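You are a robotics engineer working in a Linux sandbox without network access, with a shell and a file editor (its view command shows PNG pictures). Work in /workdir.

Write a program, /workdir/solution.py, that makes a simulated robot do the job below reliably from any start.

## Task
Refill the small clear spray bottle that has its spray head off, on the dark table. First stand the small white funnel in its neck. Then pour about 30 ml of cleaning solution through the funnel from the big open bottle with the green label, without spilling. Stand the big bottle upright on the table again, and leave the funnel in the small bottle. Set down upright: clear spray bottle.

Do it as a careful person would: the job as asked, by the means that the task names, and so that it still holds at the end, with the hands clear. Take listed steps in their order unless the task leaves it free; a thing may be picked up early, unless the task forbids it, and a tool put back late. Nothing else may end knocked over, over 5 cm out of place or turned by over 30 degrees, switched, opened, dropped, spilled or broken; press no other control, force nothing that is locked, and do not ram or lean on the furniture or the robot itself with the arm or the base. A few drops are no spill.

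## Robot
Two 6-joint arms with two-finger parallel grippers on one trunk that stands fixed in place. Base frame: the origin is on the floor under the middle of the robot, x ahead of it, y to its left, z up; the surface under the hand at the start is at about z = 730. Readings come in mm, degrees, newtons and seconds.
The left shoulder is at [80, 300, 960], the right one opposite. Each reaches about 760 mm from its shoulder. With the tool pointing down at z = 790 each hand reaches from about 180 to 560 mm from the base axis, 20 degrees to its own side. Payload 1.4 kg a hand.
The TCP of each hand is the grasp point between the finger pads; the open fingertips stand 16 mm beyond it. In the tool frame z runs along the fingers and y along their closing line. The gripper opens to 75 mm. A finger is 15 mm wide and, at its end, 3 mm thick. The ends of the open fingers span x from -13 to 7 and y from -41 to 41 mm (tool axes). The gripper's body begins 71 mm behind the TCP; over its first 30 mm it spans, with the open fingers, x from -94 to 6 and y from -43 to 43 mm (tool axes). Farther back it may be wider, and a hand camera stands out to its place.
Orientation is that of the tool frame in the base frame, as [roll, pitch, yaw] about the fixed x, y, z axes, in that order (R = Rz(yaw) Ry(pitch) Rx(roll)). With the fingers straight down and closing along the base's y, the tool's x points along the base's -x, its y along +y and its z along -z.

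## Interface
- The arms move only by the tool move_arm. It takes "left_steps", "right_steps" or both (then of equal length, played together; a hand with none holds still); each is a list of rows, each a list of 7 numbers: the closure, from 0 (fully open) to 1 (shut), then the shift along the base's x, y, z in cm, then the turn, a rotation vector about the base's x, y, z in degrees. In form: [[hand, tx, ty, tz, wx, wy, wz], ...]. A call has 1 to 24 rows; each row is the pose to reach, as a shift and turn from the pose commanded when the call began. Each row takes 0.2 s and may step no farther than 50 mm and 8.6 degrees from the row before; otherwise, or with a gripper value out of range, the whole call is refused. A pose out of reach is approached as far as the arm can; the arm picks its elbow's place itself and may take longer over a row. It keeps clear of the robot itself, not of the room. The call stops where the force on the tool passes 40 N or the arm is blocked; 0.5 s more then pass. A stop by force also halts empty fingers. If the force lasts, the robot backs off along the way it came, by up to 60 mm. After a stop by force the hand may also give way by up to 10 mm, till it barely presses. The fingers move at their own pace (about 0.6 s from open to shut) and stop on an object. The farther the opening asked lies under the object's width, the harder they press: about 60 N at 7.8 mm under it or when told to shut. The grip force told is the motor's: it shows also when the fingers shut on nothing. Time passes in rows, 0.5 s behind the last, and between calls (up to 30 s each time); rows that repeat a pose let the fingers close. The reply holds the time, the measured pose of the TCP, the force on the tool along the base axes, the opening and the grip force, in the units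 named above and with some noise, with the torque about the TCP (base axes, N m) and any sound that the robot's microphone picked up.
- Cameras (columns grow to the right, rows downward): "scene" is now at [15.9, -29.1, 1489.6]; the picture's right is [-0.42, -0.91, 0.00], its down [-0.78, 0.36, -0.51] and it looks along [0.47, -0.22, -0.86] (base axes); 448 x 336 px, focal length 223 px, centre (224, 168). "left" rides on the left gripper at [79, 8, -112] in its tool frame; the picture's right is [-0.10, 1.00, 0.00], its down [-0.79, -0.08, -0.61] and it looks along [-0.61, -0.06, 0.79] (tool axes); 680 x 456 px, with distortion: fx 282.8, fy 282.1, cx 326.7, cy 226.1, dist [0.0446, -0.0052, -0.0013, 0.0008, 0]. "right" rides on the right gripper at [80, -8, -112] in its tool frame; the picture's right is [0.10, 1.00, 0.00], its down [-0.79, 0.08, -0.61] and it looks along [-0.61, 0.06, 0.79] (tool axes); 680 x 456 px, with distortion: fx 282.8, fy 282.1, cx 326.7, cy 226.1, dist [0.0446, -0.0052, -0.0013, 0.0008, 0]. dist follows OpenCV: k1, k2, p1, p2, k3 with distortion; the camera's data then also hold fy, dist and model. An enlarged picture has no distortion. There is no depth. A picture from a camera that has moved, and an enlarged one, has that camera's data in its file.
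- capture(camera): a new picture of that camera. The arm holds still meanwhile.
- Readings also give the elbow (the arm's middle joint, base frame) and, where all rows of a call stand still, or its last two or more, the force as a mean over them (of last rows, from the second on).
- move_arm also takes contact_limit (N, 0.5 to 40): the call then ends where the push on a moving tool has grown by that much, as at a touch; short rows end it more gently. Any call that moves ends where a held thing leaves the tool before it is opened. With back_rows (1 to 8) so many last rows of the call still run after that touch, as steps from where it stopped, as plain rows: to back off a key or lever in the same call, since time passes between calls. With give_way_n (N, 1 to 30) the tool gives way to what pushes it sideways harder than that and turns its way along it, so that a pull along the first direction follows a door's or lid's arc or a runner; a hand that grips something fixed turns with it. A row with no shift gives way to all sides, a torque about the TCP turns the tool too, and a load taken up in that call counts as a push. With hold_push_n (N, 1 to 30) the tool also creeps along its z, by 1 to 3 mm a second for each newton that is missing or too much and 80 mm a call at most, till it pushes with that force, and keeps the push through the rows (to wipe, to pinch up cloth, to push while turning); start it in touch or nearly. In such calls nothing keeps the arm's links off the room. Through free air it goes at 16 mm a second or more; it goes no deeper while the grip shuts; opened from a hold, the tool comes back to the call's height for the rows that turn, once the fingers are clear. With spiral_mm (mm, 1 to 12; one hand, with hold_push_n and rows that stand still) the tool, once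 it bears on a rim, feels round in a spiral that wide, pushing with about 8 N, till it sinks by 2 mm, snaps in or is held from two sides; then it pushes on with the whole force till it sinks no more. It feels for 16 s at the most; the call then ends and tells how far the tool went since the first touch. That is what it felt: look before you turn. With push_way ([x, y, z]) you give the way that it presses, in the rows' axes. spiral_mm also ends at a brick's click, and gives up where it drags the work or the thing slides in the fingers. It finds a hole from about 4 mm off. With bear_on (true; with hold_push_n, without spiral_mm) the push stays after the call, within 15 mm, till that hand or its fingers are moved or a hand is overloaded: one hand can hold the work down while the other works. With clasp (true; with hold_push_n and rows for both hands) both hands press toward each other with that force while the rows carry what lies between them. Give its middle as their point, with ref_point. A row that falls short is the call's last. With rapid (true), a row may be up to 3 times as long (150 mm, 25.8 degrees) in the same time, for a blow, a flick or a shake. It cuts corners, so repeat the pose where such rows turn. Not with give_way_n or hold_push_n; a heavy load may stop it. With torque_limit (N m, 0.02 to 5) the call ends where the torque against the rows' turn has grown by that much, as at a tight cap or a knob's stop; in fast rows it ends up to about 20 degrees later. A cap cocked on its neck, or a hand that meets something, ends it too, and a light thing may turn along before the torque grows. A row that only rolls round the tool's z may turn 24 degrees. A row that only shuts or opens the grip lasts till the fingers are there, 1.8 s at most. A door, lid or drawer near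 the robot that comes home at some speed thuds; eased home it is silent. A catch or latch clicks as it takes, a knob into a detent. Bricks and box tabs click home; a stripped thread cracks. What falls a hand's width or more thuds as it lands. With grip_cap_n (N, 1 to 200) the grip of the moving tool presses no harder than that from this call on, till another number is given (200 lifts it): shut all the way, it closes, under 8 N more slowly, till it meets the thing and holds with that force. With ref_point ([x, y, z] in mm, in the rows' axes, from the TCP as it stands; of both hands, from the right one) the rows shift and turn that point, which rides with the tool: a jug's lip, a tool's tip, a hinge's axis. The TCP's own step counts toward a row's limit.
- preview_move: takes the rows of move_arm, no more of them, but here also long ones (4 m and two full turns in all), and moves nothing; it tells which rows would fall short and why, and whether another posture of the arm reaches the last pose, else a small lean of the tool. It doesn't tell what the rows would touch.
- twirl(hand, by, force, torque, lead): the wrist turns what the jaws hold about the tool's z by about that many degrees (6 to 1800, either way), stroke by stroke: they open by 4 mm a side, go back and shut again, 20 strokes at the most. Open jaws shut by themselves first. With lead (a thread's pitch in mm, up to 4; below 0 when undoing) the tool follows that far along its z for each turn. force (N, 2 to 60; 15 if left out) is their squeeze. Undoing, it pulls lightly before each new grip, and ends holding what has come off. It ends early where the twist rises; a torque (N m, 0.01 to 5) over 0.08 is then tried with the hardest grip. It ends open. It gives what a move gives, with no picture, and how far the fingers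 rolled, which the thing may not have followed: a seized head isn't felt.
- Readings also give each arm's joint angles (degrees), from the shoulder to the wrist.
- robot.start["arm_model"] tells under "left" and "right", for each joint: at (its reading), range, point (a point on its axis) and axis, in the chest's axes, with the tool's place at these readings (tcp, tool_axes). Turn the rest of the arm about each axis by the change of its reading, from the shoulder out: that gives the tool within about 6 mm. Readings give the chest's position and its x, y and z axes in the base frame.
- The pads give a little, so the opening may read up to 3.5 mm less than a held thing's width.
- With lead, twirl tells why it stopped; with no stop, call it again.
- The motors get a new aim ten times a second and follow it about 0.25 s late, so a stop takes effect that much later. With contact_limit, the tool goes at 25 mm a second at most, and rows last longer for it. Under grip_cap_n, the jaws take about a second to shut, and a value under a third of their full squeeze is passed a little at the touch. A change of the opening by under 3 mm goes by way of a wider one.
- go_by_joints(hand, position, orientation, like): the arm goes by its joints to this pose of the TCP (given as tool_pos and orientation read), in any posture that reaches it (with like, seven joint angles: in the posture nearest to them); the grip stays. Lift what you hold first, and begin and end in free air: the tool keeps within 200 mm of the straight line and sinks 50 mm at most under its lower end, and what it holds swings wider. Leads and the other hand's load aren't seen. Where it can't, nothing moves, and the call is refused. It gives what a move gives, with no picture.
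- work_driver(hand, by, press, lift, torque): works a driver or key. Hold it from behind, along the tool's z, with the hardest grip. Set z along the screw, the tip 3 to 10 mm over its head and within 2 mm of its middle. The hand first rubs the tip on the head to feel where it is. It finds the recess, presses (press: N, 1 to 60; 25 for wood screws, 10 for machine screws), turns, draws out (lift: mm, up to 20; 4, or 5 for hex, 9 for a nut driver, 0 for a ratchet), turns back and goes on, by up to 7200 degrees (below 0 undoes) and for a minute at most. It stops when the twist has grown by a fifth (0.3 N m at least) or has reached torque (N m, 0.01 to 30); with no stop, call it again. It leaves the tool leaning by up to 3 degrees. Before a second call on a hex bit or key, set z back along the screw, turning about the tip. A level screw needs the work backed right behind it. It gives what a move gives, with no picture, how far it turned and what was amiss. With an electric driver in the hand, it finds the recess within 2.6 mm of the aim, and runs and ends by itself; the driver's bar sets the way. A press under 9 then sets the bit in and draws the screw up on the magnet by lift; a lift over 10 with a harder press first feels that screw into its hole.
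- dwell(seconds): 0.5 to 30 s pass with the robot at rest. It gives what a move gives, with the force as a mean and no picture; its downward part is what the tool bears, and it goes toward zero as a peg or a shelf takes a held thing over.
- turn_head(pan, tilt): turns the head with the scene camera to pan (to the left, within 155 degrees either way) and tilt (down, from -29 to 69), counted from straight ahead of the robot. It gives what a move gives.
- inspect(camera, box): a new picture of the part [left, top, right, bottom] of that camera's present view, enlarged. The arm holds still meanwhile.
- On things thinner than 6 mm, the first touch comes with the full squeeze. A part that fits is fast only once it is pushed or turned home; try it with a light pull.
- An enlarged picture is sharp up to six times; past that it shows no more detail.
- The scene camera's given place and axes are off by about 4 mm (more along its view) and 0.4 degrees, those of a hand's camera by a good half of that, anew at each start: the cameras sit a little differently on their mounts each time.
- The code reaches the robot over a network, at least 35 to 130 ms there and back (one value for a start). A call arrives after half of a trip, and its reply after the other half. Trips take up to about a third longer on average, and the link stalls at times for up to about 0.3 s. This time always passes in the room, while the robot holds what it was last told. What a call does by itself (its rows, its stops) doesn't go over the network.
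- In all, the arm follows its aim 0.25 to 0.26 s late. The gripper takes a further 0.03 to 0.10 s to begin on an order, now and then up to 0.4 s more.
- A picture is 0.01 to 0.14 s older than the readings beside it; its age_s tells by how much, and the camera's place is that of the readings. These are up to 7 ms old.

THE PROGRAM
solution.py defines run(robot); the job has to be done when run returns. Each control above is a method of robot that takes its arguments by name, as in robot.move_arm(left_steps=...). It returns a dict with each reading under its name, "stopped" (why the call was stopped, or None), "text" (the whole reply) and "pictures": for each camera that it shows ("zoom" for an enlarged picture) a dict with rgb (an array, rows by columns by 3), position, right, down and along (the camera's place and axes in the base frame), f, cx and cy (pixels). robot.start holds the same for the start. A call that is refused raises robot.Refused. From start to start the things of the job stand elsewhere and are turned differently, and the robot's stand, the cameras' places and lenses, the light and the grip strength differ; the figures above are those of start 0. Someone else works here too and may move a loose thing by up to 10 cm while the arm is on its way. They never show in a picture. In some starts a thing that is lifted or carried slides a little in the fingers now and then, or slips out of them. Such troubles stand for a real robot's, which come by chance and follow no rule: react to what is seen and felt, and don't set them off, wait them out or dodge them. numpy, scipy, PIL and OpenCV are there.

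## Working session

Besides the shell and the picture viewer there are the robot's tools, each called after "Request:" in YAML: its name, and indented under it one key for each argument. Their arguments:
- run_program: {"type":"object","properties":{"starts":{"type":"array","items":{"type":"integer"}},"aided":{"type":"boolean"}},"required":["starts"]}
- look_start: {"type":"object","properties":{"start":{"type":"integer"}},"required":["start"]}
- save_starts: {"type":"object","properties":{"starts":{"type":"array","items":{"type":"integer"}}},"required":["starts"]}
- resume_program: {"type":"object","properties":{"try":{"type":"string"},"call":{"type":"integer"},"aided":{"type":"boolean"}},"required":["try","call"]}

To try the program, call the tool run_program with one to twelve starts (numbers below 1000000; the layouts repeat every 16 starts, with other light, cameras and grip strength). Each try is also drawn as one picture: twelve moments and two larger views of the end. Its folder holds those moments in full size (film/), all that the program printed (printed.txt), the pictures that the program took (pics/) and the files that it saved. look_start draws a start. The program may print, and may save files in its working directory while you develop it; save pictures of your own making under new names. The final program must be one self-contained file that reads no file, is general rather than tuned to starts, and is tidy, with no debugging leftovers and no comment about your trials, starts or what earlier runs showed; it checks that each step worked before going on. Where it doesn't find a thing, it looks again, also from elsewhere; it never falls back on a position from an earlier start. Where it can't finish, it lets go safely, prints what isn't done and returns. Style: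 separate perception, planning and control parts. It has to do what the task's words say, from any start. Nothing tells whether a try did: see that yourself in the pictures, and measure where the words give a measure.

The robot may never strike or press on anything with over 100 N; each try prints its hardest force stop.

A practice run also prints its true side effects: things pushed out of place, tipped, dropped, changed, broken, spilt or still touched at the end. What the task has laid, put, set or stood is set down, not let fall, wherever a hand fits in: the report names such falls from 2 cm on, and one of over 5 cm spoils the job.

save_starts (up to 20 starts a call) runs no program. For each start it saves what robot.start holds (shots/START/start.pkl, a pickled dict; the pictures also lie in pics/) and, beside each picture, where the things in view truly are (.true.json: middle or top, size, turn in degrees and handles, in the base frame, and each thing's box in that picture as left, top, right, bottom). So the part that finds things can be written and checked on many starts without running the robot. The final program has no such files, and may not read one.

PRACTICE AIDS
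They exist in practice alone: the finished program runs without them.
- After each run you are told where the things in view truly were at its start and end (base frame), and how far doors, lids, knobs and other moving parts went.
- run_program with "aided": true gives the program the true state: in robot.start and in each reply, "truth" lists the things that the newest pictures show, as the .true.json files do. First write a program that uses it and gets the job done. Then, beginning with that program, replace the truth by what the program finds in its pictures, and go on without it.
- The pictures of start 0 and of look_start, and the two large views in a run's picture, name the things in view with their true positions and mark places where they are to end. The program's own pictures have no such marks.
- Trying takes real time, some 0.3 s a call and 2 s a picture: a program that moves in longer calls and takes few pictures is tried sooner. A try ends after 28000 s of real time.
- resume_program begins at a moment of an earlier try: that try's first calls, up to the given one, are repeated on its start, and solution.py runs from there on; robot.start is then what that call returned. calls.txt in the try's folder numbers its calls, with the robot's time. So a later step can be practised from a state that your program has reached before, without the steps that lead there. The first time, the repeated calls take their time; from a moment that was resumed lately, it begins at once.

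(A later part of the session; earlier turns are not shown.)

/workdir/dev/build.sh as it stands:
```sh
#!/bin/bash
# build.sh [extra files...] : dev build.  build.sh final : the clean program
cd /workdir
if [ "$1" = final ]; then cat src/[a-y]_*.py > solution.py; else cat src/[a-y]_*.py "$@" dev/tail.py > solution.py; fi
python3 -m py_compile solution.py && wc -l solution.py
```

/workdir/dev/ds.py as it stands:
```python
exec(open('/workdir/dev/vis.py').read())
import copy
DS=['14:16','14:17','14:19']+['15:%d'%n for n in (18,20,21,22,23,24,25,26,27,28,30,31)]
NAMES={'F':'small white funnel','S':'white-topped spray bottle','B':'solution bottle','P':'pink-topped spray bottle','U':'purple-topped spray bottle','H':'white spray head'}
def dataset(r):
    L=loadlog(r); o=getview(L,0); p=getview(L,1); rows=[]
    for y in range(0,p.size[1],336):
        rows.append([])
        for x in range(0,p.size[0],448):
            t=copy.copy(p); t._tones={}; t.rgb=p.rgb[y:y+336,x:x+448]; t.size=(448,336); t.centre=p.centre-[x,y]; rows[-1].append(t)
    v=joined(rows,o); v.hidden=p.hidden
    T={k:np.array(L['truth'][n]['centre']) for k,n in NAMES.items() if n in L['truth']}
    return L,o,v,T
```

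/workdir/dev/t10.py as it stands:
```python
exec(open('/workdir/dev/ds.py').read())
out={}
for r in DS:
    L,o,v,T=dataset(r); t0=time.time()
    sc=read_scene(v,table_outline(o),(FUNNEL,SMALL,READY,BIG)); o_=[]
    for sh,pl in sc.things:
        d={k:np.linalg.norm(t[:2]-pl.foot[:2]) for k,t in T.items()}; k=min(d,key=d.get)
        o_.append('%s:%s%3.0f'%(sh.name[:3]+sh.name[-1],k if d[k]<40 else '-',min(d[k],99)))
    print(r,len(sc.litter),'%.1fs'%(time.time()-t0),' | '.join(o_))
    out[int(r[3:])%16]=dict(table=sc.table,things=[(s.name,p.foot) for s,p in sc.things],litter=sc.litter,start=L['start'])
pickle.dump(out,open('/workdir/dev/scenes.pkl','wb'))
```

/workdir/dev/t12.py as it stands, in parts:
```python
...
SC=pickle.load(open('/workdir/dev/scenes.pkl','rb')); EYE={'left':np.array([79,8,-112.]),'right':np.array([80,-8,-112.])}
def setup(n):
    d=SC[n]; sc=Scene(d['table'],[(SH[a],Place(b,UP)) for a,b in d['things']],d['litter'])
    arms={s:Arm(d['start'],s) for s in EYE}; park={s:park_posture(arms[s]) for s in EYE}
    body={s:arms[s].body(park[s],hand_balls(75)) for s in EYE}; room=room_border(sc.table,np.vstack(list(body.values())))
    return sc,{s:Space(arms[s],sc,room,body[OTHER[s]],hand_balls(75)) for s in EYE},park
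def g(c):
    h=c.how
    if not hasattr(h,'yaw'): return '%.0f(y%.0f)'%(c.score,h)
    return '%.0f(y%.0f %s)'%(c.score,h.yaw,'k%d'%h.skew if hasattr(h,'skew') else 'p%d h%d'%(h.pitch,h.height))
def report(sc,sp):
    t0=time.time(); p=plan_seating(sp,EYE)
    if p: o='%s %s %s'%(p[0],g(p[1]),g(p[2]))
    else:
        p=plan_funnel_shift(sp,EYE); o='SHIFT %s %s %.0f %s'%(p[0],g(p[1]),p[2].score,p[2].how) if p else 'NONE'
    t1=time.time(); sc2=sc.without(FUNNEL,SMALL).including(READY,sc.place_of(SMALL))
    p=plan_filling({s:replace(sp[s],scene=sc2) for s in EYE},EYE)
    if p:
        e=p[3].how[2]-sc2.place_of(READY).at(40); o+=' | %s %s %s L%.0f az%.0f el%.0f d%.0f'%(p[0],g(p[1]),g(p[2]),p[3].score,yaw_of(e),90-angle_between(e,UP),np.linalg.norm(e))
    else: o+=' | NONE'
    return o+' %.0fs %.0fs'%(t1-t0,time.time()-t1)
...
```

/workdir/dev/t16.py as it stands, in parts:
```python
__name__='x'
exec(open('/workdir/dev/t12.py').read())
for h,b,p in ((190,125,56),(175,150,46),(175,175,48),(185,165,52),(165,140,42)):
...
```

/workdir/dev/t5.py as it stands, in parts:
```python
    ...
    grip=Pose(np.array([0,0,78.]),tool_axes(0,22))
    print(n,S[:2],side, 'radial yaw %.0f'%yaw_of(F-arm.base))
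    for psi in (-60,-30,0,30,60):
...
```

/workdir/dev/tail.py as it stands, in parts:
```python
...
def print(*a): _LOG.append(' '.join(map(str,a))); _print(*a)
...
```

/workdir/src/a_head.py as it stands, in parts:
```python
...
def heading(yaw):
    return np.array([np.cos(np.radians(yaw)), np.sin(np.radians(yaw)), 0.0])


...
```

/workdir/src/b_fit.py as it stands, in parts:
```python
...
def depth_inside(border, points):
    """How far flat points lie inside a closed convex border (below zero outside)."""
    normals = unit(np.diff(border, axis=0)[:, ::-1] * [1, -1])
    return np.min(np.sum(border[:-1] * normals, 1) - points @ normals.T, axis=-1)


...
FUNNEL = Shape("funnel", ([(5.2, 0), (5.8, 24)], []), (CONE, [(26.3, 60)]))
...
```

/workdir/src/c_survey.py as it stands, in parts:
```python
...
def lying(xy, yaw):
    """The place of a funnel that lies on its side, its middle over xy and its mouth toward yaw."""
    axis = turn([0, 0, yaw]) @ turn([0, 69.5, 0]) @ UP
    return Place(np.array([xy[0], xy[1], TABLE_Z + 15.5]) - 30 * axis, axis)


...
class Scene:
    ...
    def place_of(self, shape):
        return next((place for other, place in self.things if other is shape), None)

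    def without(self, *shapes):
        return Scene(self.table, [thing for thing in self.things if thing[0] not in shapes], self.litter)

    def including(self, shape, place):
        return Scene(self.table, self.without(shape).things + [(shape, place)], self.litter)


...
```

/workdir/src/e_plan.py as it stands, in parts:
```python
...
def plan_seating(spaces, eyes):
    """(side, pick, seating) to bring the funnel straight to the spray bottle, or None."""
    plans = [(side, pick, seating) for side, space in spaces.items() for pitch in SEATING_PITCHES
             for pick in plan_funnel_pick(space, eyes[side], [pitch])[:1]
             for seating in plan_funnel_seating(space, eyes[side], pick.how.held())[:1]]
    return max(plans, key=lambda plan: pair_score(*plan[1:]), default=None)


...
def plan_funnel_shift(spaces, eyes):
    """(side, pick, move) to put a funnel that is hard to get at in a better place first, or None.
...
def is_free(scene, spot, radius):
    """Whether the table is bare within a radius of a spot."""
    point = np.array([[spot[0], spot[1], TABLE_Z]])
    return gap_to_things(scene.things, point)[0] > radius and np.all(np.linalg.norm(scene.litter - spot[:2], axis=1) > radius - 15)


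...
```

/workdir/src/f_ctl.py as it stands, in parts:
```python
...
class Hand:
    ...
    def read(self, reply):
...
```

```bash
cd /workdir && cp dev/scenes.pkl dev/scenes_old.pkl && cat > dev/t18.py <<'E'
# lying funnel planner test
__name__='x'; exec(open('/workdir/dev/t12.py').read())
rng=np.random.default_rng(int(os.environ.get('S',0)))
for n in [int(a) for a in sys.argv[1:]] or sorted(SC):
    sc,sp,park=setup(n); f=sc.place_of(FUNNEL)
    for k in range(int(os.environ.get('K',2))):
        while True:
            xy=f.foot[:2]+rng.uniform(30,100)*heading(rng.uniform(0,360))[:2]
            if is_free(sc.without(FUNNEL),xy,40) and depth_inside(sc.table,xy)>30 and xy[0]>190: break
        yaw=rng.uniform(-180,180); s2=sc.including(FUNNEL,lying(xy,yaw)); sp2={s:replace(sp[s],scene=s2) for s in sp}
        t0=time.time(); p=plan_seating(sp2,EYE)
        if p: o='%s %s %s'%(p[0],g(p[1]),g(p[2]))
        else:
            p=plan_funnel_shift(sp2,EYE); o='SHIFT %s %s %.0f %s'%(p[0],g(p[1]),p[2].score,p[2].how) if p else 'NONE'
        print(n,xy.round(),'yaw %.0f'%yaw,o,'%.0fs'%(time.time()-t0),flush=True)
E
(python3 dev/t10.py > /tmp/t10.txt 2>&1 &) ; timeout 560 python3 dev/t18.py; cat /tmp/t10.txt
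```

```text
0 [398.   1.] yaw -165 SHIFT right -6(y15 p140 h57) 16 (array([-18.49,  -1.13,   0.  ]), np.int64(-60)) 7s
0 [ 420. -102.] yaw 149 SHIFT left -12(y339 p140 h57) 9 (array([-39.8 , 101.61,   0.  ]), np.int64(0)) 8s
1 [ 307. -266.] yaw 16 NONE 1s
1 [ 354. -281.] yaw -179 SHIFT right -11(y11 p140 h57) 7 (array([-29.5 , 116.42,   0.  ]), np.int64(-60)) 6s
2 [366.  47.] yaw 83 left 6(y83 p55 h57) 28(y-45) 1s
2 [306.  -4.] yaw 15 left 0(y5 p48 h57) 28(y-45) 0s
3 [322. 236.] yaw -170 right -6(y-180 p40 h57) 28(y45) 0s
3 [349. 178.] yaw 53 SHIFT left 2(y53 p30 h57) 17 (array([-23.74,  41.91,   0.  ]), np.int64(30)) 3s
4 [291.  45.] yaw 179 SHIFT right -9(y169 p20 h57) 10 (array([ 34.08, -45.41,   0.  ]), np.int64(-60)) 5s
4 [306. -94.] yaw 54 SHIFT left 6(y54 p50 h57) 17 (array([ 18.54, -70.96,   0.  ]), np.int64(0)) 31s
5 [ 344. -130.] yaw -131 SHIFT right -1(y49 p120 h57) 16 (array([-18.87,  19.8 ,   0.  ]), np.int64(30)) 6s
5 [ 324. -193.] yaw -68 SHIFT right -1(y-68 p20 h57) 17 (array([ 0.7 , 27.82,  0.  ]), np.int64(60)) 3s
6 [ 332. -103.] yaw 156 right -2(y156 p40 h57) 14(y90) 0s
6 [233. -86.] yaw -64 SHIFT right -5(y116 p130 h57) 13 (array([ 36.95, 141.38,   0.  ]), np.int64(30)) 4s
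7 [315.  30.] yaw -98 left -1(y-88 p40 h57) 28(y-45) 0s
7 [334. 104.] yaw 120 SHIFT left -1(y300 p120 h57) 16 (array([-9.06,  6.25,  0.  ]), np.int64(-60)) 5s
8 [271. 101.] yaw 136 SHIFT left -15(y326 p160 h57) 11 (array([-0.56,  8.65,  0.  ]), np.int64(-90)) 6s
8 [247.  46.] yaw -126 SHIFT right -15(y44 p160 h57) 10 (array([22.69, 64.33,  0.  ]), np.int64(30)) 4s
9 [220. -62.] yaw -97 SHIFT right -14(y73 p150 h57) 9 (array([ 49.61, 117.09,   0.  ]), np.int64(0)) 4s
9 [240.  21.] yaw 29 left 4(y29 p40 h57) 27(y-45) 1s
10 [504. -45.] yaw -108 SHIFT right -0(y72 p110 h57) 14 (array([-13.92, -10.08,   0.  ]), np.int64(-120)) 11s
10 [464.  72.] yaw -142 SHIFT right 1(y38 p110 h57) 14 (array([-29.39, -16.92,   0.  ]), np.int64(-60)) 77s
11 [656.   6.] yaw -21 NONE 1s
11 [492.  39.] yaw -27 NONE 1s
12 [434. 194.] yaw 162 SHIFT left -4(y342 p120 h57) 15 (array([-54.2 ,  25.55,   0.  ]), np.int64(-60)) 5s
12 [364. 135.] yaw -1 NONE 1s
14 [ 551. -146.] yaw -139 SHIFT right -32(y51 p150 h57) 9 (array([-60.95,  36.03,   0.  ]), np.int64(-90)) 12s
14 [ 551. -149.] yaw 168 NONE 1s
15 [ 393. -237.] yaw 173 SHIFT right -3(y353 p130 h57) 16 (array([-13.45,  17.16,   0.  ]), np.int64(-60)) 5s
15 [ 431. -136.] yaw 170 SHIFT right -0(y350 p110 h57) 15 (array([ 4.25, 25.67,  0.  ]), np.int64(-30)) 7s
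```

```bash
cd /workdir && sleep 100; cat /tmp/t10.txt; pgrep -f t10.py; dev/build.sh
```

```text
14:16 211 47.3s spre:S  4 | sole:B  4 | cape:U  6 | cape:P  5 | funl:F  4
14:17 230 36.7s sole:B  8 | spre:S  7 | cape:U  8 | cape:P  7 | funl:F  7
14:19 18 7.7s sole:B  7 | cape:U  7 | spre:S  6 | cape:P  6 | funl:F  7
15:18 218 13.8s spre:S  3 | sole:B  3 | cape:P  4 | funl:F  4 | cape:U  4
15:20 223 14.4s cape:U  3 | sole:B  3 | spre:S  4 | cape:P  3 | funl:F  3
15:21 226 12.9s spre:S  5 | cape:P  6 | cape:U  5 | funl:F  5 | sole:B  7
15:22 231 11.9s funl:F  7 | spre:S  8 | sole:B  9 | cape:U  9 | cape:P  9
15:23 287 14.3s funl:F  8 | sole:B 12 | spre:S  9 | cape:U 12 | cape:P 11
15:24 234 11.1s spre:S  4 | sole:B  3 | funl:F  5 | cape:P  4 | cape:U  5
15:25 228 10.5s spre:S  3 | cape:U  4 | cape:P  4 | funl:F  1 | sole:B  3
15:26 221 10.1s cape:P  3 | spre:S  3 | sole:B  2 | cape:- 57 | funl:F  3
15:27 207 12.2s sole:B  4 | spre:S  2 | funl:F  3 | cape:P  4 | cape:U  5
15:28 19 6.2s spre:S  6 | sole:B 10 | cape:U  8 | cape:P  7 | funl:F  9
15:30 222 11.2s sole:B  3 | cape:U  5 | spre:S  4 | cape:P  5 | funl:F  3
15:31 223 9.3s sole:B  7 | spre:S  5 | cape:P  6 | cape:U  6 | funl:F  5
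1809 solution.py
```

Request:
run_program:
  starts: [57,54,45]
  aided: true

```text
start 57: the program ran to its end; ended at 71 s after 32 calls; force stops 0; side effects: none; picture: runs/022_start57/film.png
truly, at the start (base frame, mm): small white funnel middle [203.0, -4.0, 760.0], turned 0.0 degrees; white-topped spray bottle middle [481.0, -194.0, 777.0], turned 99.0 degrees; solution bottle middle [693.0, -333.0, 808.0], turned 118.0 degrees; dark table top [600.0, 192.0, 730.0], turned 180.0 degrees; pink spray button middle [449.0, -281.0, 837.0], slid to -0.0 (shut 0.0, open 5.0); pink spray head middle [449.0, -281.0, 805.0], turned -140.0 degrees; white spray button middle [316.0, -287.0, 740.0], slid to -0.0 (shut 0.0, open 5.0); white spray head middle [344.0, -273.0, 740.0], turned 116.0 degrees; purple spray button middle [506.0, -273.0, 837.0], slid to -0.0 (shut 0.0, open 5.0); purple spray head middle [506.0, -273.0, 805.0], turned -30.0 degrees; pink-topped spray bottle middle [449.0, -281.0, 776.0], turned -140.0 degrees; dip tube of the white head middle [390.0, -251.0, 736.0], turned to 0.1 degrees (shut -32.0, open 32.0); dip tube of the pink head middle [452.0, -279.0, 756.0], turned to -0.1 degrees (shut -32.0, open 32.0); purple-topped spray bottle middle [506.0, -273.0, 776.0], turned -30.0 degrees; blue spray button middle [470.0, 550.0, 837.0], slid to -0.0 (shut 0.0, open 5.0); dip tube of the purple head middle [502.0, -275.0, 756.0], turned to -0.1 degrees (shut -32.0, open 32.0)
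truly, at the end (base frame, mm): small white funnel middle [203.0, -4.0, 760.0], turned 0.0 degrees; white-topped spray bottle middle [481.0, -194.0, 777.0], turned 99.0 degrees; solution bottle middle [693.0, -333.0, 808.0], turned 118.0 degrees; dark table top [600.0, 192.0, 730.0], turned 180.0 degrees; pink spray button middle [449.0, -281.0, 837.0], slid to -0.0 (shut 0.0, open 5.0); pink spray head middle [449.0, -281.0, 805.0], turned -140.0 degrees; white spray button middle [316.0, -287.0, 740.0], slid to -0.0 (shut 0.0, open 5.0); white spray head middle [344.0, -273.0, 740.0], turned 116.0 degrees; purple spray button middle [506.0, -273.0, 837.0], slid to -0.0 (shut 0.0, open 5.0); purple spray head middle [506.0, -273.0, 805.0], turned -30.0 degrees; dip tube of the white head middle [390.0, -251.0, 736.0], turned to 0.1 degrees (shut -32.0, open 32.0); pink-topped spray bottle middle [449.0, -281.0, 776.0], turned -140.0 degrees; dip tube of the pink head middle [452.0, -279.0, 756.0], turned to -0.1 degrees (shut -32.0, open 32.0); purple-topped spray bottle middle [506.0, -273.0, 776.0], turned -30.0 degrees; dip tube of the purple head middle [502.0, -275.0, 756.0], turned to -0.1 degrees (shut -32.0, open 32.0); blue spray button middle [470.0, 550.0, 837.0], slid to -0.0 (shut 0.0, open 5.0)
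truly, parts that move: pink spray button slides from 0 (shut) to 5 (open) mm: -0 at the start, -0 to -0 on the way, -0 at the end; white spray button slides from 0 (shut) to 5 (open) mm: -0 at the start, -0 to -0 on the way, -0 at the end; purple spray button slides from 0 (shut) to 5 (open) mm: -0 at the start, -0 to -0 on the way, -0 at the end; dip tube of the white head turns from -32 (shut) to 32 (open) degrees: 0.1 at the start, 0.1 to 0.1 on the way, 0.1 at the end; dip tube of the pink head turns from -32 (shut) to 32 (open) degrees: -0.1 at the start, -0.1 to -0.1 on the way, -0.1 at the end; blue spray button slides from 0 (shut) to 5 (open) mm: -0 at the start, -0 to -0 on the way, -0 at the end; dip tube of the purple head turns from -32 (shut) to 32 (open) degrees: -0.1 at the start, -0.1 to -0.1 on the way, -0.1 at the end
Traceback (most recent call last):
  File "solution.py", line 1805, in run
    try: _run(_Proxy(robot))
         ~~~~^^^^^^^^^^^^^^^
  File "solution.py", line 1735, in run
    if job.persist(job.next_step, ATTEMPTS):
       ~~~~~~~~~~~^^^^^^^^^^^^^^^^^^^^^^^^^
  File "solution.py", line 1723, in persist
    if action():
       ~~~~~~^^
  File "solution.py", line 1704, in next_step
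    self.seat_funnel()
    ~~~~~~~~~~~~~~~~^^
  File "solution.py", line 1544, in seat_funnel
    return self.shift_funnel()
           ~~~~~~~~~~~~~~~~~^^
  File "solution.py", line 1556, in shift_funnel
    plan = self.plan(plan_funnel_shift)
  File "solution.py", line 1784, in g
    r=f(self,*a,**k); after(self,r,*a,**k); return r
                      ~~~~~^^^^^^^^^^^^^^^
  File "solution.py", line 1801, in <lambda>
    _wrap(Job,'plan',lambda s,r,f: dbg('plan',r and [_how(c) for c in r]))
                                                     ~~~~^^^
  File "solution.py", line 1800, in _how
    return '%.0f %s'%(c.score,str(c.how if not isinstance(c.how,tuple) else c.how[2]).replace('np.int64',''))
                                                                            ~~~~~^^^
IndexError: tuple index out of range

real 204 cpu 85

start 54: the program ran to its end; ended at 272 s after 257 calls; force stops 0; side effects: white sprayer tipped; white sprayer was pushed out of place; picture: runs/022_start54/film.png
truly, at the start (base frame, mm): small white funnel middle [288.0, -67.0, 760.0], turned -94.0 degrees; white-topped spray bottle middle [242.0, -213.0, 777.0], turned -39.0 degrees; solution bottle middle [680.0, -210.0, 808.0], turned -148.0 degrees; dark table top [600.0, 292.0, 730.0], turned -180.0 degrees; pink spray button middle [423.0, -181.0, 837.0], slid to -0.0 (shut 0.0, open 5.0); pink spray head middle [423.0, -181.0, 805.0], turned -140.0 degrees; purple spray button middle [480.0, -173.0, 837.0], slid to -0.0 (shut 0.0, open 5.0); purple spray head middle [480.0, -173.0, 805.0], turned -30.0 degrees; pink-topped spray bottle middle [423.0, -181.0, 776.0], turned -140.0 degrees; dip tube of the pink head middle [426.0, -179.0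, 756.0], turned to -0.1 degrees (shut -32.0, open 32.0); purple-topped spray bottle middle [480.0, -173.0, 776.0], turned -30.0 degrees; dip tube of the purple head middle [476.0, -174.0, 756.0], turned to -0.1 degrees (shut -32.0, open 32.0); blue spray button middle [470.0, 650.0, 837.0], slid to -0.0 (shut 0.0, open 5.0); blue spray head middle [470.0, 650.0, 805.0], turned 0.0 degrees
truly, at the end (base frame, mm): small white funnel middle [274.0, -88.0, 745.0], turned -56.0 degrees; white-topped spray bottle middle [207.0, -243.0, 749.0], turned -52.0 degrees; solution bottle middle [680.0, -210.0, 808.0], turned -148.0 degrees; dark table top [600.0, 292.0, 730.0], turned -180.0 degrees; pink spray button middle [423.0, -181.0, 837.0], slid to -0.0 (shut 0.0, open 5.0); pink spray head middle [423.0, -181.0, 805.0], turned -140.0 degrees; purple spray button middle [480.0, -173.0, 837.0], slid to -0.0 (shut 0.0, open 5.0); purple spray head middle [480.0, -173.0, 805.0], turned -30.0 degrees; pink-topped spray bottle middle [423.0, -181.0, 776.0], turned -140.0 degrees; dip tube of the pink head middle [426.0, -179.0, 756.0], turned to -0.1 degrees (shut -32.0, open 32.0); purple-topped spray bottle middle [480.0, -173.0, 776.0], turned -30.0 degrees; dip tube of the purple head middle [476.0, -174.0, 756.0], turned to -0.1 degrees (shut -32.0, open 32.0)
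truly, parts that move: pink spray button slides from 0 (shut) to 5 (open) mm: -0 at the start, -0 to -0 on the way, -0 at the end; purple spray button slides from 0 (shut) to 5 (open) mm: -0 at the start, -0 to -0 on the way, -0 at the end; dip tube of the pink head turns from -32 (shut) to 32 (open) degrees: -0.1 at the start, -0.1 to -0.1 on the way, -0.1 at the end; dip tube of the purple head turns from -32 (shut) to 32 (open) degrees: -0.1 at the start, -0.1 to -0.1 on the way, -0.1 at the end; blue spray button slides from 0 (shut) to 5 (open) mm: -0 at the start, -0 to -0 on the way, -0 at the end; white spray button slides from 0 (shut) to 5 (open) mm: -0 at the start, -0 to -0 on the way, -0 at the end
Trouble: the spray bottle isn't where it was.
Trouble: the funnel or a bottle can't be seen.
Trouble: the funnel or a bottle can't be seen.
Trouble: the funnel or a bottle can't be seen.
Trouble: the funnel or a bottle can't be seen.
Not done: the funnel isn't seen in the spray bottle; only 0 ml have been poured.
real 810 cpu 152

start 45: the program ran to its end; ended at 259 s after 209 calls; force stops 0; side effects: none; picture: runs/022_start45/film.png
truly, at the start (base frame, mm): small white funnel middle [364.0, -25.0, 760.0], turned 17.0 degrees; white-topped spray bottle middle [496.0, -96.0, 777.0], turned -83.0 degrees; solution bottle middle [704.0, -269.0, 808.0], turned 170.0 degrees; dark table top [650.0, 292.0, 730.0], turned 180.0 degrees; pink spray button middle [462.0, -181.0, 837.0], slid to -0.0 (shut 0.0, open 5.0); pink spray head middle [462.0, -181.0, 805.0], turned -140.0 degrees; white spray button middle [360.0, -258.0, 740.0], slid to -0.0 (shut 0.0, open 5.0); white spray head middle [391.0, -250.0, 740.0], turned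 104.0 degrees; purple spray button middle [519.0, -173.0, 837.0], slid to -0.0 (shut 0.0, open 5.0); pink-topped spray bottle middle [462.0, -181.0, 776.0], turned -140.0 degrees; purple spray head middle [519.0, -173.0, 805.0], turned -30.0 degrees; dip tube of the white head middle [440.0, -234.0, 741.0], turned to -0.1 degrees (shut -32.0, open 32.0); dip tube of the pink head middle [465.0, -179.0, 756.0], turned to -0.1 degrees (shut -32.0, open 32.0); purple-topped spray bottle middle [519.0, -173.0, 776.0], turned -30.0 degrees; dip tube of the purple head middle [515.0, -175.0, 756.0], turned to -0.1 degrees (shut -32.0, open 32.0)
truly, at the end (base frame, mm): small white funnel middle [496.0, -96.0, 828.0], turned -24.0 degrees; white-topped spray bottle middle [496.0, -96.0, 777.0], turned -84.0 degrees; solution bottle middle [702.0, -272.0, 808.0], turned 170.0 degrees; dark table top [650.0, 292.0, 730.0], turned 180.0 degrees; pink spray button middle [462.0, -181.0, 837.0], slid to -0.0 (shut 0.0, open 5.0); white spray button middle [360.0, -258.0, 740.0], slid to -0.0 (shut 0.0, open 5.0); pink spray head middle [462.0, -181.0, 805.0], turned -140.0 degrees; white spray head middle [391.0, -250.0, 740.0], turned 104.0 degrees; purple spray button middle [519.0, -173.0, 837.0], slid to -0.0 (shut 0.0, open 5.0); dip tube of the white head middle [440.0, -234.0, 741.0], turned to -0.1 degrees (shut -32.0, open 32.0); pink-topped spray bottle middle [462.0, -181.0, 776.0], turned -140.0 degrees; purple spray head middle [519.0, -173.0, 805.0], turned -30.0 degrees; dip tube of the pink head middle [465.0, -179.0, 756.0], turned to -0.1 degrees (shut -32.0, open 32.0)
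truly, parts that move: pink spray button slides from 0 (shut) to 5 (open) mm: -0 at the start, -0 to -0 on the way, -0 at the end; white spray button slides from 0 (shut) to 5 (open) mm: -0 at the start, -0 to -0 on the way, -0 at the end; purple spray button slides from 0 (shut) to 5 (open) mm: -0 at the start, -0 to -0 on the way, -0 at the end; dip tube of the white head turns from -32 (shut) to 32 (open) degrees: -0.1 at the start, -0.1 to -0.1 on the way, -0.1 at the end; dip tube of the pink head turns from -32 (shut) to 32 (open) degrees: -0.1 at the start, -0.1 to -0.1 on the way, -0.1 at the end; dip tube of the purple head turns from -32 (shut) to 32 (open) degrees: -0.1 at the start, -0.1 to -0.1 on the way, -0.1 at the end; flip lid of the solution bottle turns from 0 (shut) to 150 (open) degrees: -0 at the start, -0 to -0 on the way, -0 at the end
Trouble: the funnel won't go into the neck.
Done: the funnel stands in the spray bottle, which holds about 30 ml.
real 849 cpu 64
```

```bash
cd /workdir; cut -c1-260 runs/022_start54/log.txt | head -60; echo; cut -c1-260 runs/022_start45/log.txt
```

```text
  6.5 #13 f25 v2 survey [('solution bottle', [673.0, -205.0]), ('spray bottle', [236.0, -210.0]), ('capped bottle', [473.0, -169.0]), ('funnel', [282.0, -64.0]), ('capped bottle', [416.0, -177.0])]
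  6.5 #13 f25 v2 plan ['right', '24 Grip(yaw=(60), pitch=80, height=57.0, pad=(-4, 0, 0))', '26 0']
 23.2 #14 f25 v2 travel right [ 293.3 -294.7 1128.8] lag [ 0.2 -0.4  0.1  0.2  0.2 -0.1]
 23.2 #15 f26 v3 calibrate True [  76.4   -8.6 -110.8] s1.00 m0.93
 28.2 #16 f26 v3 travel right [274.  -79.4 905.5] lag [ 0.1 -0.1  0.  -0.2  0.1 -0. ]
 28.2 #17 f28 v4 sight right funnel [294.8 -67.8 726.5] [-2.1  0.9] s1.00 m0.75 F[288, -67, 760] t0
 30.7 #19 f30 v5 sight right funnel [291.8 -69.6 730.5] [0.1 1.6] s1.00 m0.83 F[288, -67, 760] t0
 32.5 #21 f32 v6 sight right funnel [291.4 -68.8 730.8] [0.4 1.3] s1.00 m0.89 F[288, -67, 760] t0
 34.1 #23 f34 v7 sight right funnel [291.3 -68.1 730.6] [0.3 1.4] s1.00 m0.88 F[288, -67, 760] t0
 38.4 #26 f36 v8 held [-6.  -0.  -0.3] [-10.    0.2 -56.4] s0.74 m0.94 open 50.5 9.9 | at [292.1 -67.2 760.2] t1.4 F[289, -68, 760] t0
 45.0 #29 f36 v8 travel right [ 233.4 -215.   913.2] lag [-0.1  0.  -0.2  0.2 -0.1 -0.2]
 45.0 #30 f38 v9 held [-5.4 -0.1 -1.7] [-11.    0.2 -56.2] s0.72 m0.79 open 50.5 9.9 | at [ 235.7 -211.1  888.8] t1.0 F[233, -209, 887] t2
 45.0 #30 f40 v9 tip [-10.5   1.5  35.4] small [ 244.4 -216.7  729.4] [0.7 1.6] s1.00 m0.72 S[242, -213, 777] t0
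 47.2 #32 f42 v10 held [-5.1 -0.1 -2.1] [-11.4   0.3 -56.2] s0.73 m0.81 open 50.5 9.9 | at [ 245.2 -213.2  874.3] t2.2 F[243, -211, 872] t1
 47.2 #32 f44 v10 tip [-1.3 -4.8 24.3] small [ 244.8 -216.5  726. ] [0.6 3.4] s0.97 m0.63 S[242, -213, 777] t0
 49.2 #34 f46 v11 held [-5.1 -0.1 -2. ] [-11.4   0.2 -56.2] s0.73 m0.80 open 50.5 9.6 | at [ 245.8 -207.5  857.4] t3.3 F[243, -206, 855] t0
 49.2 #34 f48 v11 tip [-1.4  1.1  5.7] small [ 244.8 -215.9  727.9] [1.  3.3] s0.96 m0.56 S[242, -213, 777] t0
 50.8 #36 f50 v12 held [-5.  -0.1 -2.2] [-11.4   0.2 -56.1] s0.73 m0.82 open 50.5 10.2 | at [ 246.5 -209.1  857.1] t3.6 F[244, -206, 855] t1
 50.8 #36 f52 v12 tip [-1.9  0.5  4.9] small [ 245.3 -216.9  728.4] [1.5 3.2] s0.96 m0.59 S[242, -213, 777] t0
 52.3 #38 f54 v13 held [-5.1 -0.1 -2.1] [-11.4   0.2 -56.1] s0.73 m0.77 open 50.5 9.8 | at [ 246.7 -208.5  856.9] t3.6 F[244, -206, 855] t1
 52.3 #38 f56 v13 tip [-1.5  1.   4.9] small [ 244.8 -216.3  728.3] [1.4 3. ] s0.96 m0.60 S[242, -213, 777] t0
 53.8 #40 f58 v14 held [-5.1 -0.1 -2.1] [-11.4   0.2 -56.1] s0.73 m0.77 open 50.5 9.9 | at [ 248.9 -210.7  857.3] t3.1 F[246, -208, 855] t0
 53.8 #40 f60 v14 tip [ 0.2 -2.5  7. ] small [ 245.6 -216.1  726.4] [1.4 3.6] s0.96 m0.56 S[242, -213, 777] t0
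 55.3 #42 f62 v15 held [-5.1 -0.1 -2.1] [-11.4   0.2 -56.2] s0.73 m0.74 open 50.5 9.8 | at [ 250.1 -208.1  856.9] t3.7 F[248, -206, 855] t1
 55.3 #42 f64 v15 tip [-1.2 -7.  12.8] small [ 246.3 -212.9  720.1] [2.4 5.3] s0.95 m0.61 S[243, -212, 778] t2
 57.9 #44 f66 v16 held [-5.1 -0.1 -2.1] [-11.4   0.2 -56.2] s0.80 m0.19 open 50.5 9.5 | at [ 249.6 -202.7  834.4] t6.2 F[237, -215, 844] t51
Trouble: the spray bottle isn't where it was.
 65.2 #46 f68 v16 travel right [ 224.7 -295.9 1088.8] lag [ 0.3 -0.   0.3 -0.   0.6 -0. ]
Trouble: the funnel or a bottle can't be seen.
Trouble: the funnel or a bottle can't be seen.
Trouble: the funnel or a bottle can't be seen.
Trouble: the funnel or a bottle can't be seen.
254.7 #247 f312 v48 travel right [273.3 -79.  905.2] lag [ 0.1 -0.1  0.1 -0.2 -0.   0.1]
254.7 #248 f314 v49 held [-5.1 -0.1 -2.1] [-11.4   0.2 -56.2] s0.77 m0.19 open 50.5 9.6 | at [275.5 -75.6 881.2] t1.3 F[262, -89, 889] t46
257.6 #250 f316 v50 held [-5.1 -0.1 -2.1] [-11.4   0.2 -56.2] s0.78 m0.14 open 50.5 8.9 | at [292.9 -66.4 801.6] t1.5 F[278, -79, 810] t47
271.7 #257 f316 v50 travel right [ 224.8 -294.7 1088. ] lag [ 0.7 -0.2  0.6 -0.3  0.8  0.8]
Not done: the funnel isn't seen in the spray bottle; only 0 ml have been poured.

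  6.4 #10 f26 v2 survey [('spray bottle', [487.0, -105.0]), ('capped bottle', [509.0, -183.0]), ('capped bottle', [452.0, -190.0]), ('solution bottle', [693.0, -280.0]), ('funnel', [357.0, -33.0])]
  6.4 #10 f26 v2 plan ['right', '27 Grip(yaw=(45), pitch=70, height=57.0, pad=(-4, 0, 0))', '27 60']
 20.6 #11 f26 v2 travel right [ 292.8 -295.7 1127.8] lag [ 0.3 -0.3 -0.   0.5  0.6 -0.3]
 20.6 #12 f27 v3 calibrate True [  80.8   -9.3 -111.6] s1.00 m0.98
 24.6 #13 f27 v3 travel right [335.2 -55.1 901.4] lag [-0.2 -0.1  0.1 -0.1 -0.2 -0.1]
 24.6 #14 f29 v4 sight right funnel [370.1 -18.2 733.6] [-1.7  0.5] s1.00 m0.98 F[364, -25, 760] t0
 26.9 #16 f31 v5 sight right funnel [369.6 -18.2 733. ] [-1.7  0.7] s1.00 m0.93 F[364, -25, 760] t0
 28.6 #18 f33 v6 sight right funnel [368.2 -17.6 732.9] [-1.7  0.6] s1.00 m0.92 F[364, -25, 760] t0
 30.0 #20 f35 v7 sight right funnel [367.2 -17.3 732.6] [-1.7  0.7] s1.00 m0.93 F[364, -25, 760] t0
 31.2 #22 f37 v8 sight right funnel [367.4 -17.2 732.8] [-1.7  0.6] s1.00 m0.93 F[364, -25, 760] t0
 35.1 #25 f39 v9 held [-5.   0.1 -1. ] [-19.8   0.3 -53.8] s0.76 m0.93 open 50.7 9.6 | at [366.3 -17.2 763.1] t2.3 F[364, -25, 760] t1
 41.6 #28 f39 v9 travel right [ 482.3 -107.4  910.8] lag [ 0.1  0.2 -0.3  0.5  0.2 -0. ]
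 41.6 #29 f41 v10 held [-5.1  0.2 -0.6] [-20.3   0.5 -53.6] s0.76 m0.87 open 50.7 9.6 | at [ 485.8 -105.3  886.1] t1.0 F[482, -107, 884] t2
 41.6 #29 f43 v10 tip [-14.4 -11.6  29.7] small [503.2 -97.  732.6] [-1.5  1.4] s0.96 m0.95 S[496, -96, 777] t0
 43.5 #31 f45 v11 held [-5.3  0.1 -0.4] [-20.1   0.3 -53.7] s0.76 m0.93 open 50.7 9.2 | at [499.7 -93.7 878.2] t2.2 F[496, -99, 876] t1
 43.5 #31 f47 v11 tip [ 0.8 -2.5 21.6] small [502.8 -95.2 732.6] [-1.5  1.6] s1.00 m0.91 S[496, -96, 777] t0
 45.1 #33 f49 v12 held [-5.   0.1 -0.8] [-20.2   0.3 -53.6] s0.76 m0.86 open 50.7 9.4 | at [499.9 -92.  865.1] t2.4 F[497, -97, 863] t1
 45.1 #33 f51 v12 tip [ 1.  -0.6  8.2] small [502.7 -94.8 733. ] [-1.6  1.5] s0.96 m0.89 S[496, -96, 777] t0
 46.6 #35 f53 v13 held [-5.   0.2 -0.8] [-20.3   0.4 -53.6] s0.76 m0.87 open 50.7 9.7 | at [498.5 -92.2 860.7] t2.1 F[495, -97, 858] t1
 46.6 #35 f55 v13 tip [-0.6 -0.9  3.9] small [502.4 -94.7 732.9] [-1.5  1.5] s0.96 m0.90 S[496, -96, 777] t0
 48.0 #37 f57 v14 held [-5.1  0.2 -0.7] [-20.3   0.4 -53.6] s0.77 m0.84 open 50.7 10.0 | at [498.  -91.  861.2] t2.0 F[495, -96, 858] t1
 48.0 #37 f59 v14 tip [-1.1  0.1  3.9] small [502.3 -94.1 733.4] [-1.5  1.3] s0.96 m0.89 S[496, -96, 777] t0
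 49.4 #39 f61 v15 held [-5.1  0.2 -0.7] [-20.2   0.4 -53.6] s0.76 m0.86 open 50.7 10.1 | at [498.8 -92.1 861.3] t2.1 F[495, -96, 859] t1
 49.4 #39 f63 v15 tip [-0.9  0.3  4. ] small [503.2 -95.6 733.4] [-1.6  1.4] s0.96 m0.90 S[496, -96, 777] t0
 50.7 #41 f65 v16 held [-5.1  0.2 -0.7] [-20.2   0.4 -53.6] s0.76 m0.85 open 50.7 9.5 | at [499.  -92.7 861.2] t2.1 F[495, -96, 859] t1
 50.7 #41 f67 v16 tip [-0.9  0.2  4.1] small [503.2 -96.1 733.2] [-1.5  1.4] s0.96 m0.89 S[496, -96, 777] t0
 52.7 #42 f67 v16    go err [5.7 3.5 8.5] [ 0.6 -1.3 -0. ]
 52.7 #43 f69 v17 held [-5.1  0.1 -0.6] [-20.1   0.3 -53.7] s0.75 m0.88 open 50.7 9.4 | at [506.6 -89.5 856.7] t3.0 F[503, -93, 855] t3
 52.7 #43 f71 v17 tip [ 1.9  1.3 -0.6] small [502.7 -96.5 733.8] [2.1 3.3] s0.96 m0.93 S[499, -95, 778] t4
 54.6 #45 f73 v18 held [-5.3  0.1 -0.4] [-19.7   0.3 -53.8] s0.75 m0.86 open 50.7 9.1 | at [504.8 -87.5 869.2] t2.6 F[501, -92, 866] t2
 54.6 #45 f75 v18 tip [ 5.9  4.8 11.7] small [503.2 -95.2 733.6] [-1.6  1.5] s1.00 m0.89 S[496, -96, 777] t0
 56.3 #47 f77 v19 held [-5.2  0.2 -0.5] [-19.7   0.3 -53.8] s0.74 m0.89 open 50.7 10.1 | at [498.4 -92.3 877.3] t2.3 F[495, -97, 874] t1
 56.3 #47 f79 v19 tip [-0.9 -1.1 19.8] small [503.2 -95.1 733.6] [-1.6  1.5] s1.00 m0.90 S[496, -96, 777] t0
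 57.9 #49 f81 v20 held [-5.1  0.1 -0.6] [-19.8   0.3 -53.7] s0.75 m0.88 open 50.7 9.8 | at [500.5 -89.7 866.2] t2.2 F[498, -95, 864] t1
 57.9 #49 f83 v20 tip [1.5 1.2 9.7] small [502.3 -94.5 732.5] [-1.4  1.4] s0.97 m0.89 S[496, -96, 777] t0
 59.4 #51 f85 v21 held [-4.9  0.1 -1. ] [-19.9   0.3 -53.7] s0.75 m0.84 open 50.7 9.6 | at [497.1 -92.8 857.1] t1.9 F[494, -96, 854] t0
 59.4 #51 f87 v21 tip [-2.8 -0.2 -0.5] small [503.1 -95.6 733.8] [-1.7  1.3] s0.96 m0.89 S[496, -96, 777] t0
 60.7 #53 f89 v22 held [-5.   0.1 -0.8] [-20.    0.3 -53.7] s0.76 m0.89 open 50.7 9.9 | at [498.8 -92.8 860.5] t2.1 F[495, -95, 857] t1
 60.7 #53 f91 v22 tip [-1.4  0.6  3. ] small [503.4 -96.6 733.6] [-1.5  1.4] s0.96 m0.90 S[496, -96, 777] t0
 62.1 #55 f93 v23 held [-5.1  0.1 -0.7] [-19.9   0.3 -53.7] s0.75 m0.84 open 50.7 9.3 | at [499.  -92.6 861.2] t2.0 F[495, -95, 859] t1
 62.1 #55 f95 v23 tip [-1.3  0.7  4.6] small [503.5 -96.5 732.7] [-1.4  1.4] s0.96 m0.90 S[496, -96, 777] t0
 63.5 #57 f97 v24 held [-5.1  0.2 -0.7] [-19.9   0.3 -53.7] s0.75 m0.87 open 50.7 10.0 | at [499.2 -92.9 861.3] t2.0 F[495, -95, 859] t1
 63.5 #57 f99 v24 tip [-1.1  0.6  4.6] small [503.5 -96.7 732.8] [-1.5  1.4] s0.96 m0.89 S[496, -96, 777] t0
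 65.5 #58 f99 v24    go err [4.7 3.9 8.4] [ 0.8 -1.5 -0. ]
 65.5 #59 f101 v25 held [-4.9  0.1 -0.9] [-19.2   0.2 -54. ] s0.75 m0.85 open 50.7 9.8 | at [506.  -89.5 856.5] t3.5 F[502, -92, 854] t4
 65.5 #59 f103 v25 tip [ 0.8  1.5 -0.6] small [503.1 -96.5 733.5] [2.4 3.3] s0.96 m0.93 S[499, -95, 778] t4
 67.4 #61 f105 v26 held [-5.1  0.1 -0.7] [-18.9   0.1 -54.1] s0.74 m0.87 open 50.7 9.5 | at [506.  -87.3 872.6] t3.5 F[503, -92, 870] t3
 67.4 #61 f107 v26 tip [ 7.4  4.6 15.1] small [503.5 -94.6 733.5] [-1.6  1.4] s1.00 m0.91 S[496, -96, 777] t0
 69.1 #63 f109 v27 held [-5.2  0.1 -0.5] [-18.9   0.1 -54.1] s0.76 m0.90 open 50.7 9.2 | at [499.  -91.  880.1] t2.0 F[496, -96, 878] t1
 69.1 #63 f111 v27 tip [-0.1  0.4 23.5] small [502.9 -95.1 732.6] [-1.5  1.4] s1.00 m0.90 S[496, -96, 777] t0
 70.8 #65 f113 v28 held [-4.9  0.1 -0.9] [-19.2   0.2 -54. ] s0.75 m0.87 open 50.7 9.3 | at [500.7 -92.2 865.8] t2.1 F[497, -95, 864] t1
 70.8 #65 f115 v28 tip [0.7 0.7 9.4] small [503.3 -96.4 732.5] [-1.4  1.5] s0.96 m0.88 S[496, -96, 777] t0
 72.2 #67 f117 v29 held [-4.9  0.1 -0.9] [-19.    0.2 -54. ] s0.76 m0.85 open 50.7 9.6 | at [500.  -92.6 860.6] t2.0 F[496, -95, 858] t1
 72.2 #67 f119 v29 tip [-0.2  0.6  3.3] small [503.5 -96.1 733.4] [-1.5  1.3] s0.96 m0.90 S[496, -96, 777] t0
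 74.0 #68 f119 v29    go err [4.2 3.3 6.1] [ 0.6 -1.2 -0. ]
 74.0 #69 f121 v30 held [-3.7 -0.1 -2.5] [-10.7  -0.7 -56.3] s0.73 m0.76 open 50.7 9.5 | at [507.1 -88.6 855.9] t10.7 F[505, -90, 853] t12
 74.0 #69 f123 v30 tip [ 8.   5.4 -2.1] small [504.1 -95.7 734.8] [0.  2.5] s0.96 m0.52 S[502, -92, 779] t9
 75.7 #71 f125 v31 held [-4.6  0.1 -1.2] [ -9.9  -0.7 -56.4] s0.74 m0.68 open 50.7 8.8 | at [508.1 -85.5 871.3] t11.6 F[505, -91, 868] t12
 75.7 #71 f127 v31 tip [13.2  9.1 14. ] small [503.3 -94.6 733.8] [-1.6  1.4] s1.00 m0.91 S[496, -96, 777] t0
Trouble: the funnel won't go into the neck.
 82.7 #73 f127 v31 travel right [ 224.6 -296.2 1090.3] lag [ 0.1 -0.5  0.3 -0.3  0.5  0. ]
 83.8 #81 f144 v33 survey [('spray bottle', [487.0, -105.0]), ('capped bottle', [509.0, -183.0]), ('solution bottle', [694.0, -280.0]), ('capped bottle', [452.0, -190.0])]
 95.8 #82 f144 v33 travel right [ 486.  -104.7  914.4] lag [-0.1 -0.2 -0.2 -0.5  0.1  0.1]
 95.8 #83 f146 v34 held [-5.  -0.3 -0.9] [ -9.4  -1.4 -56.5] s0.72 m0.79 open 50.3 9.3 | at [ 491.4 -104.5  889.2] t1.7 F[490, -108, 888] t2
 95.8 #83 f148 v34 tip [ -5.2 -11.   33.4] small [499.5 -95.6 731.8] [-1.   1.2] s1.00 m0.91 S[496, -96, 777] t0
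 97.8 #85 f150 v35 held [-5.  -0.4 -1. ] [ -9.2  -1.4 -56.5] s0.72 m0.80 open 50.3 9.6 | at [497.8 -92.8 879.7] t1.7 F[497, -96, 879] t1
 97.8 #85 f152 v35 tip [ 1.   0.1 23.9] small [499.3 -95.5 731.8] [-0.9  1. ] s1.00 m0.89 S[496, -96, 777] t0
 99.4 #87 f154 v36 held [-4.  -0.2 -2.3] [ -9.9  -1.  -56.4] s0.72 m0.79 open 50.3 9.2 | at [494.6 -94.1 859.3] t1.8 F[494, -97, 857] t1
 99.4 #87 f156 v36 tip [-4.  -1.1  2.9] small [500.  -95.3 732.5] [-0.9  0.8] s0.94 m0.89 S[496, -96, 777] t0
101.0 #89 f158 v37 held [-5.  -0.4 -1. ] [ -9.3  -1.4 -56.5] s0.72 m0.77 open 50.3 9.4 | at [498.6 -93.3 856.5] t1.3 F[496, -95, 855] t1
101.0 #89 f160 v37 tip [ 0.3  1.2 -0.3] small [500.5 -96.3 732.8] [-1.   0.9] s0.95 m0.90 S[496, -96, 777] t0
102.4 #91 f162 v38 held [-4.2 -0.2 -2. ] [ -9.9  -1.1 -56.4] s0.72 m0.80 open 50.3 9.3 | at [497.5 -93.4 866. ] t1.2 F[497, -95, 864] t1
102.4 #91 f164 v38 tip [-0.8  1.4 10.1] small [500.3 -97.1 732. ] [-0.9  1. ] s0.95 m0.89 S[496, -96, 777] t0
103.8 #93 f166 v39 held [-5.  -0.4 -1. ] [ -9.4  -1.4 -56.5] s0.72 m0.81 open 50.3 9.5 | at [499.4 -93.6 860. ] t1.5 F[497, -95, 858] t1
103.8 #93 f168 v39 tip [1.  1.6 3. ] small [500.9 -97.1 733.1] [-1.   0.9] s0.96 m0.92 S[496, -96, 777] t0
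105.2 #95 f170 v40 held [-4.7 -0.3 -1.3] [ -9.5  -1.3 -56.5] s0.72 m0.81 open 50.3 9.5 | at [499.3 -94.4 862.6] t1.5 F[497, -96, 861] t1
105.2 #95 f172 v40 tip [0.9 0.4 6.1] small [500.7 -97.2 732.5] [-1.   1.1] s0.96 m0.91 S[496, -96, 777] t0
107.5 #97 f174 v41 held [-3.5 -0.2 -3. ] [-10.3  -1.2 -56.4] s0.72 m0.82 open 50.3 9.6 | at [497.4 -94.8 849.5] t1.1 F[497, -96, 846] t1
107.5 #97 f176 v41 tip [-1.6  0.1 -7.3] small [500.7 -96.9 732.9] [-1.   0.9] s0.95 m0.91 S[496, -96, 777] t0
109.5 #99 f178 v42 held [-3.5 -0.1 -2.9] [-10.2  -1.3 -56.4] s0.72 m0.78 open 50.3 9.1 | at [498.4 -93.6 834.7] t1.4 F[498, -96, 830] t2
109.5 #99 f180 v42 tip [ -0.2   0.1 -23.1] small [500.6 -95.4 733.8] [-1.  1.] s0.87 m0.91 S[496, -96, 777] t0
119.3 #103 f180 v42 travel right [ 223.2 -294.7 1091. ] lag [-0.  -0.8  0.2 -0.1 -0.2 -0.3]
120.4 #111 f207 v44 survey [('capped bottle', [509.0, -183.0]), ('solution bottle', [694.0, -280.0]), ('capped bottle', [452.0, -190.0]), ('spray bottle with the funnel', [488.0, -105.0])]
120.4 #111 f207 v44 plan ['right', '21 Grip(yaw=(0), pitch=25, height=78, pad=(-3, 0, 0))', '22 Pour(yaw=(-15), skew=-30)', '28 [487.8 214.1 886.3]']
141.1 #113 f207 v44 travel left [480.1  80.2 876.5] lag [ 0.1 -0.3  0.3 -0.4  0.2  0.1]
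141.1 #114 f212 v45 sight left spray bottle with the funnel [ 491.3 -109.7  724.9] [ 1.1 -2.5] s1.00 m0.76 (rigid 0.63 cone 0.73 body 0.76) S[496, -96, 777] t0
145.6 #115 f212 v45 travel right [ 544.9 -279.9  906.1] lag [ 0.   0.1 -0.3  0.1  0.   0.5]
145.6 #116 f214 v46 sight right solution bottle [ 709.1 -271.7  736.1] [-1.8  2.8] s1.00 m0.74 B[704, -269, 808] t0
149.5 #118 f216 v47 sight right solution bottle [ 704.3 -273.9  736.7] [1.9 2.6] s0.56 m0.72 B[704, -269, 808] t0
151.6 #120 f218 v48 sight right solution bottle [ 706.  -273.9  736.2] [0.5 2.6] s0.88 m0.69 B[704, -269, 808] t0
153.4 #122 f220 v49 sight right solution bottle [ 705.  -273.7  735. ] [1.1 3.3] s0.90 m0.60 B[704, -269, 808] t0
155.0 #124 f222 v50 sight right solution bottle [ 705.3 -273.5  734.9] [-0.   3.3] s0.66 m0.60 B[704, -269, 808] t0
158.2 #127 f224 v51 held [-0.7  0.3 -1.3] [-51.5  -0.2 -25.1] s0.45 m0.73 open 62.1 52.6 | at [ 705.6 -269.7  812.6] t3.4 B[704, -270, 808] t0
160.2 #128 f224 v51    go err [-3.4  1.3 -9.2] [-0.2  1.   0.3]
164.2 #131 f226 v52 held [-0.2  0.2 -0.9] [-50.5  -1.  -27. ] s0.45 m0.84 open 62.1 52.1 | at [ 653.5 -268.   955.4] t4.0 B[651, -271, 948] t1
177.9 #134 f226 v52 travel right [464.1 -19.7 918.7] lag [-0.2 -0.1 -0.1  0.4  0.2  0.1]
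177.9 #135 f228 v53 held [-1.  -0.7 -1.6] [-51.4  -0.9 -25.2] s0.42 m0.95 open 62.1 52.3 | at [464.7 -21.  919.8] t63.5 B[464, -26, 920] t65
180.2 #138 f236 v55 held [-0.9 -0.7 -1.7] [-51.4  -1.  -25.4] s0.41 m0.89 open 62.1 52.2 | at [476.6  -3.8 920.7] t61.8 B[477, -9, 921] t63
185.2 #142 f244 v57 held [-0.9  0.1 -3.3] [-51.1  -0.3 -25.9] s0.45 m0.83 open 62.1 51.7 | at [415.5 -68.7 888.7] t66.6 B[413, -71, 888] t69
185.2 #142 f244 v57 rim [501.3 -91.3 862.4] [-2.4  0.2] F[496, -96, 828] t1 centre-rim [-85.6  22.6  26.5]
185.2 #143 f249 v58 sight left spray bottle with the funnel [ 491.4 -106.9  726.4] [ 1.  -1.5] s1.00 m0.81 (rigid 0.86 cone 0.71 body 0.81) S[496, -96, 777] t0
187.6 #146 f251 v60 level 0.0 B[414, -71, 885] t71
188.9 #148 f251 v61 level 0.0 B[415, -71, 885] t72
190.2 #150 f251 v62 level 0.0 B[415, -71, 886] t73
191.4 #152 f251 v63 level 0.0 B[415, -71, 887] t74
192.7 #154 f251 v64 level 0.0 B[415, -71, 885] t75
194.0 #156 f251 v65 level 0.0 B[416, -71, 886] t76
195.3 #158 f251 v66 level 0.0 B[415, -71, 886] t76
196.6 #160 f251 v67 level 0.0 B[416, -71, 886] t78
197.9 #162 f251 v68 level 0.0 B[416, -71, 886] t78
199.2 #164 f251 v69 level 0.0 B[417, -71, 887] t79
200.5 #166 f251 v70 level 6.5 B[417, -70, 888] t80
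201.6 #168 f251 v71 level 10.5 B[418, -71, 888] t81
202.7 #170 f251 v72 level 14.75 B[418, -71, 889] t82
203.8 #172 f251 v73 level 19.75 B[418, -70, 891] t82
204.9 #174 f251 v74 level 24.25 B[418, -70, 891] t82
206.1 #176 f251 v75 level 27.0 B[418, -70, 891] t82
207.2 #178 f251 v76 level 31.25 B[418, -70, 891] t83
208.3 #180 f251 v77 level 35.5 B[418, -69, 892] t84
209.4 #182 f251 v78 level 41.5 B[417, -70, 891] t84
214.5 #185 f251 v79 level 44.25 B[415, -71, 887] t76
233.7 #190 f251 v79 travel right [ 642.4 -279.6  950.3] lag [-0.  -0.2 -0.   0.1 -0.4 -0. ]
233.7 #191 f253 v80 held [ 0.   0.1 -0.8] [-50.4  -1.2 -27.3] s0.44 m0.84 open 61.9 52.4 | at [ 641.7 -279.5  950.4] t3.8 B[639, -282, 945] t4
237.1 #193 f255 v81 held [-0.1  0.  -0.7] [-50.6  -1.2 -26.9] s0.45 m0.83 open 61.9 52.0 | at [ 708.  -268.   857.9] t3.2 B[706, -272, 853] t1
250.8 #199 f255 v81 travel right [ 221.4 -294.5 1089.5] lag [-0.2 -0.9  0.5  0.2 -0.3  0.5]
257.3 #201 f255 v81 travel left [ 224.6  294.8 1090.4] lag [ 0.2 -0.6  0.3 -0.3  0.2  0.2]
258.3 #209 f287 v83 survey [('capped bottle', [509.0, -183.0]), ('solution bottle', [692.0, -283.0]), ('capped bottle', [452.0, -190.0]), ('spray bottle with the funnel', [486.0, -105.0])]
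Done: the funnel stands in the spray bottle, which holds about 30 ml.
```

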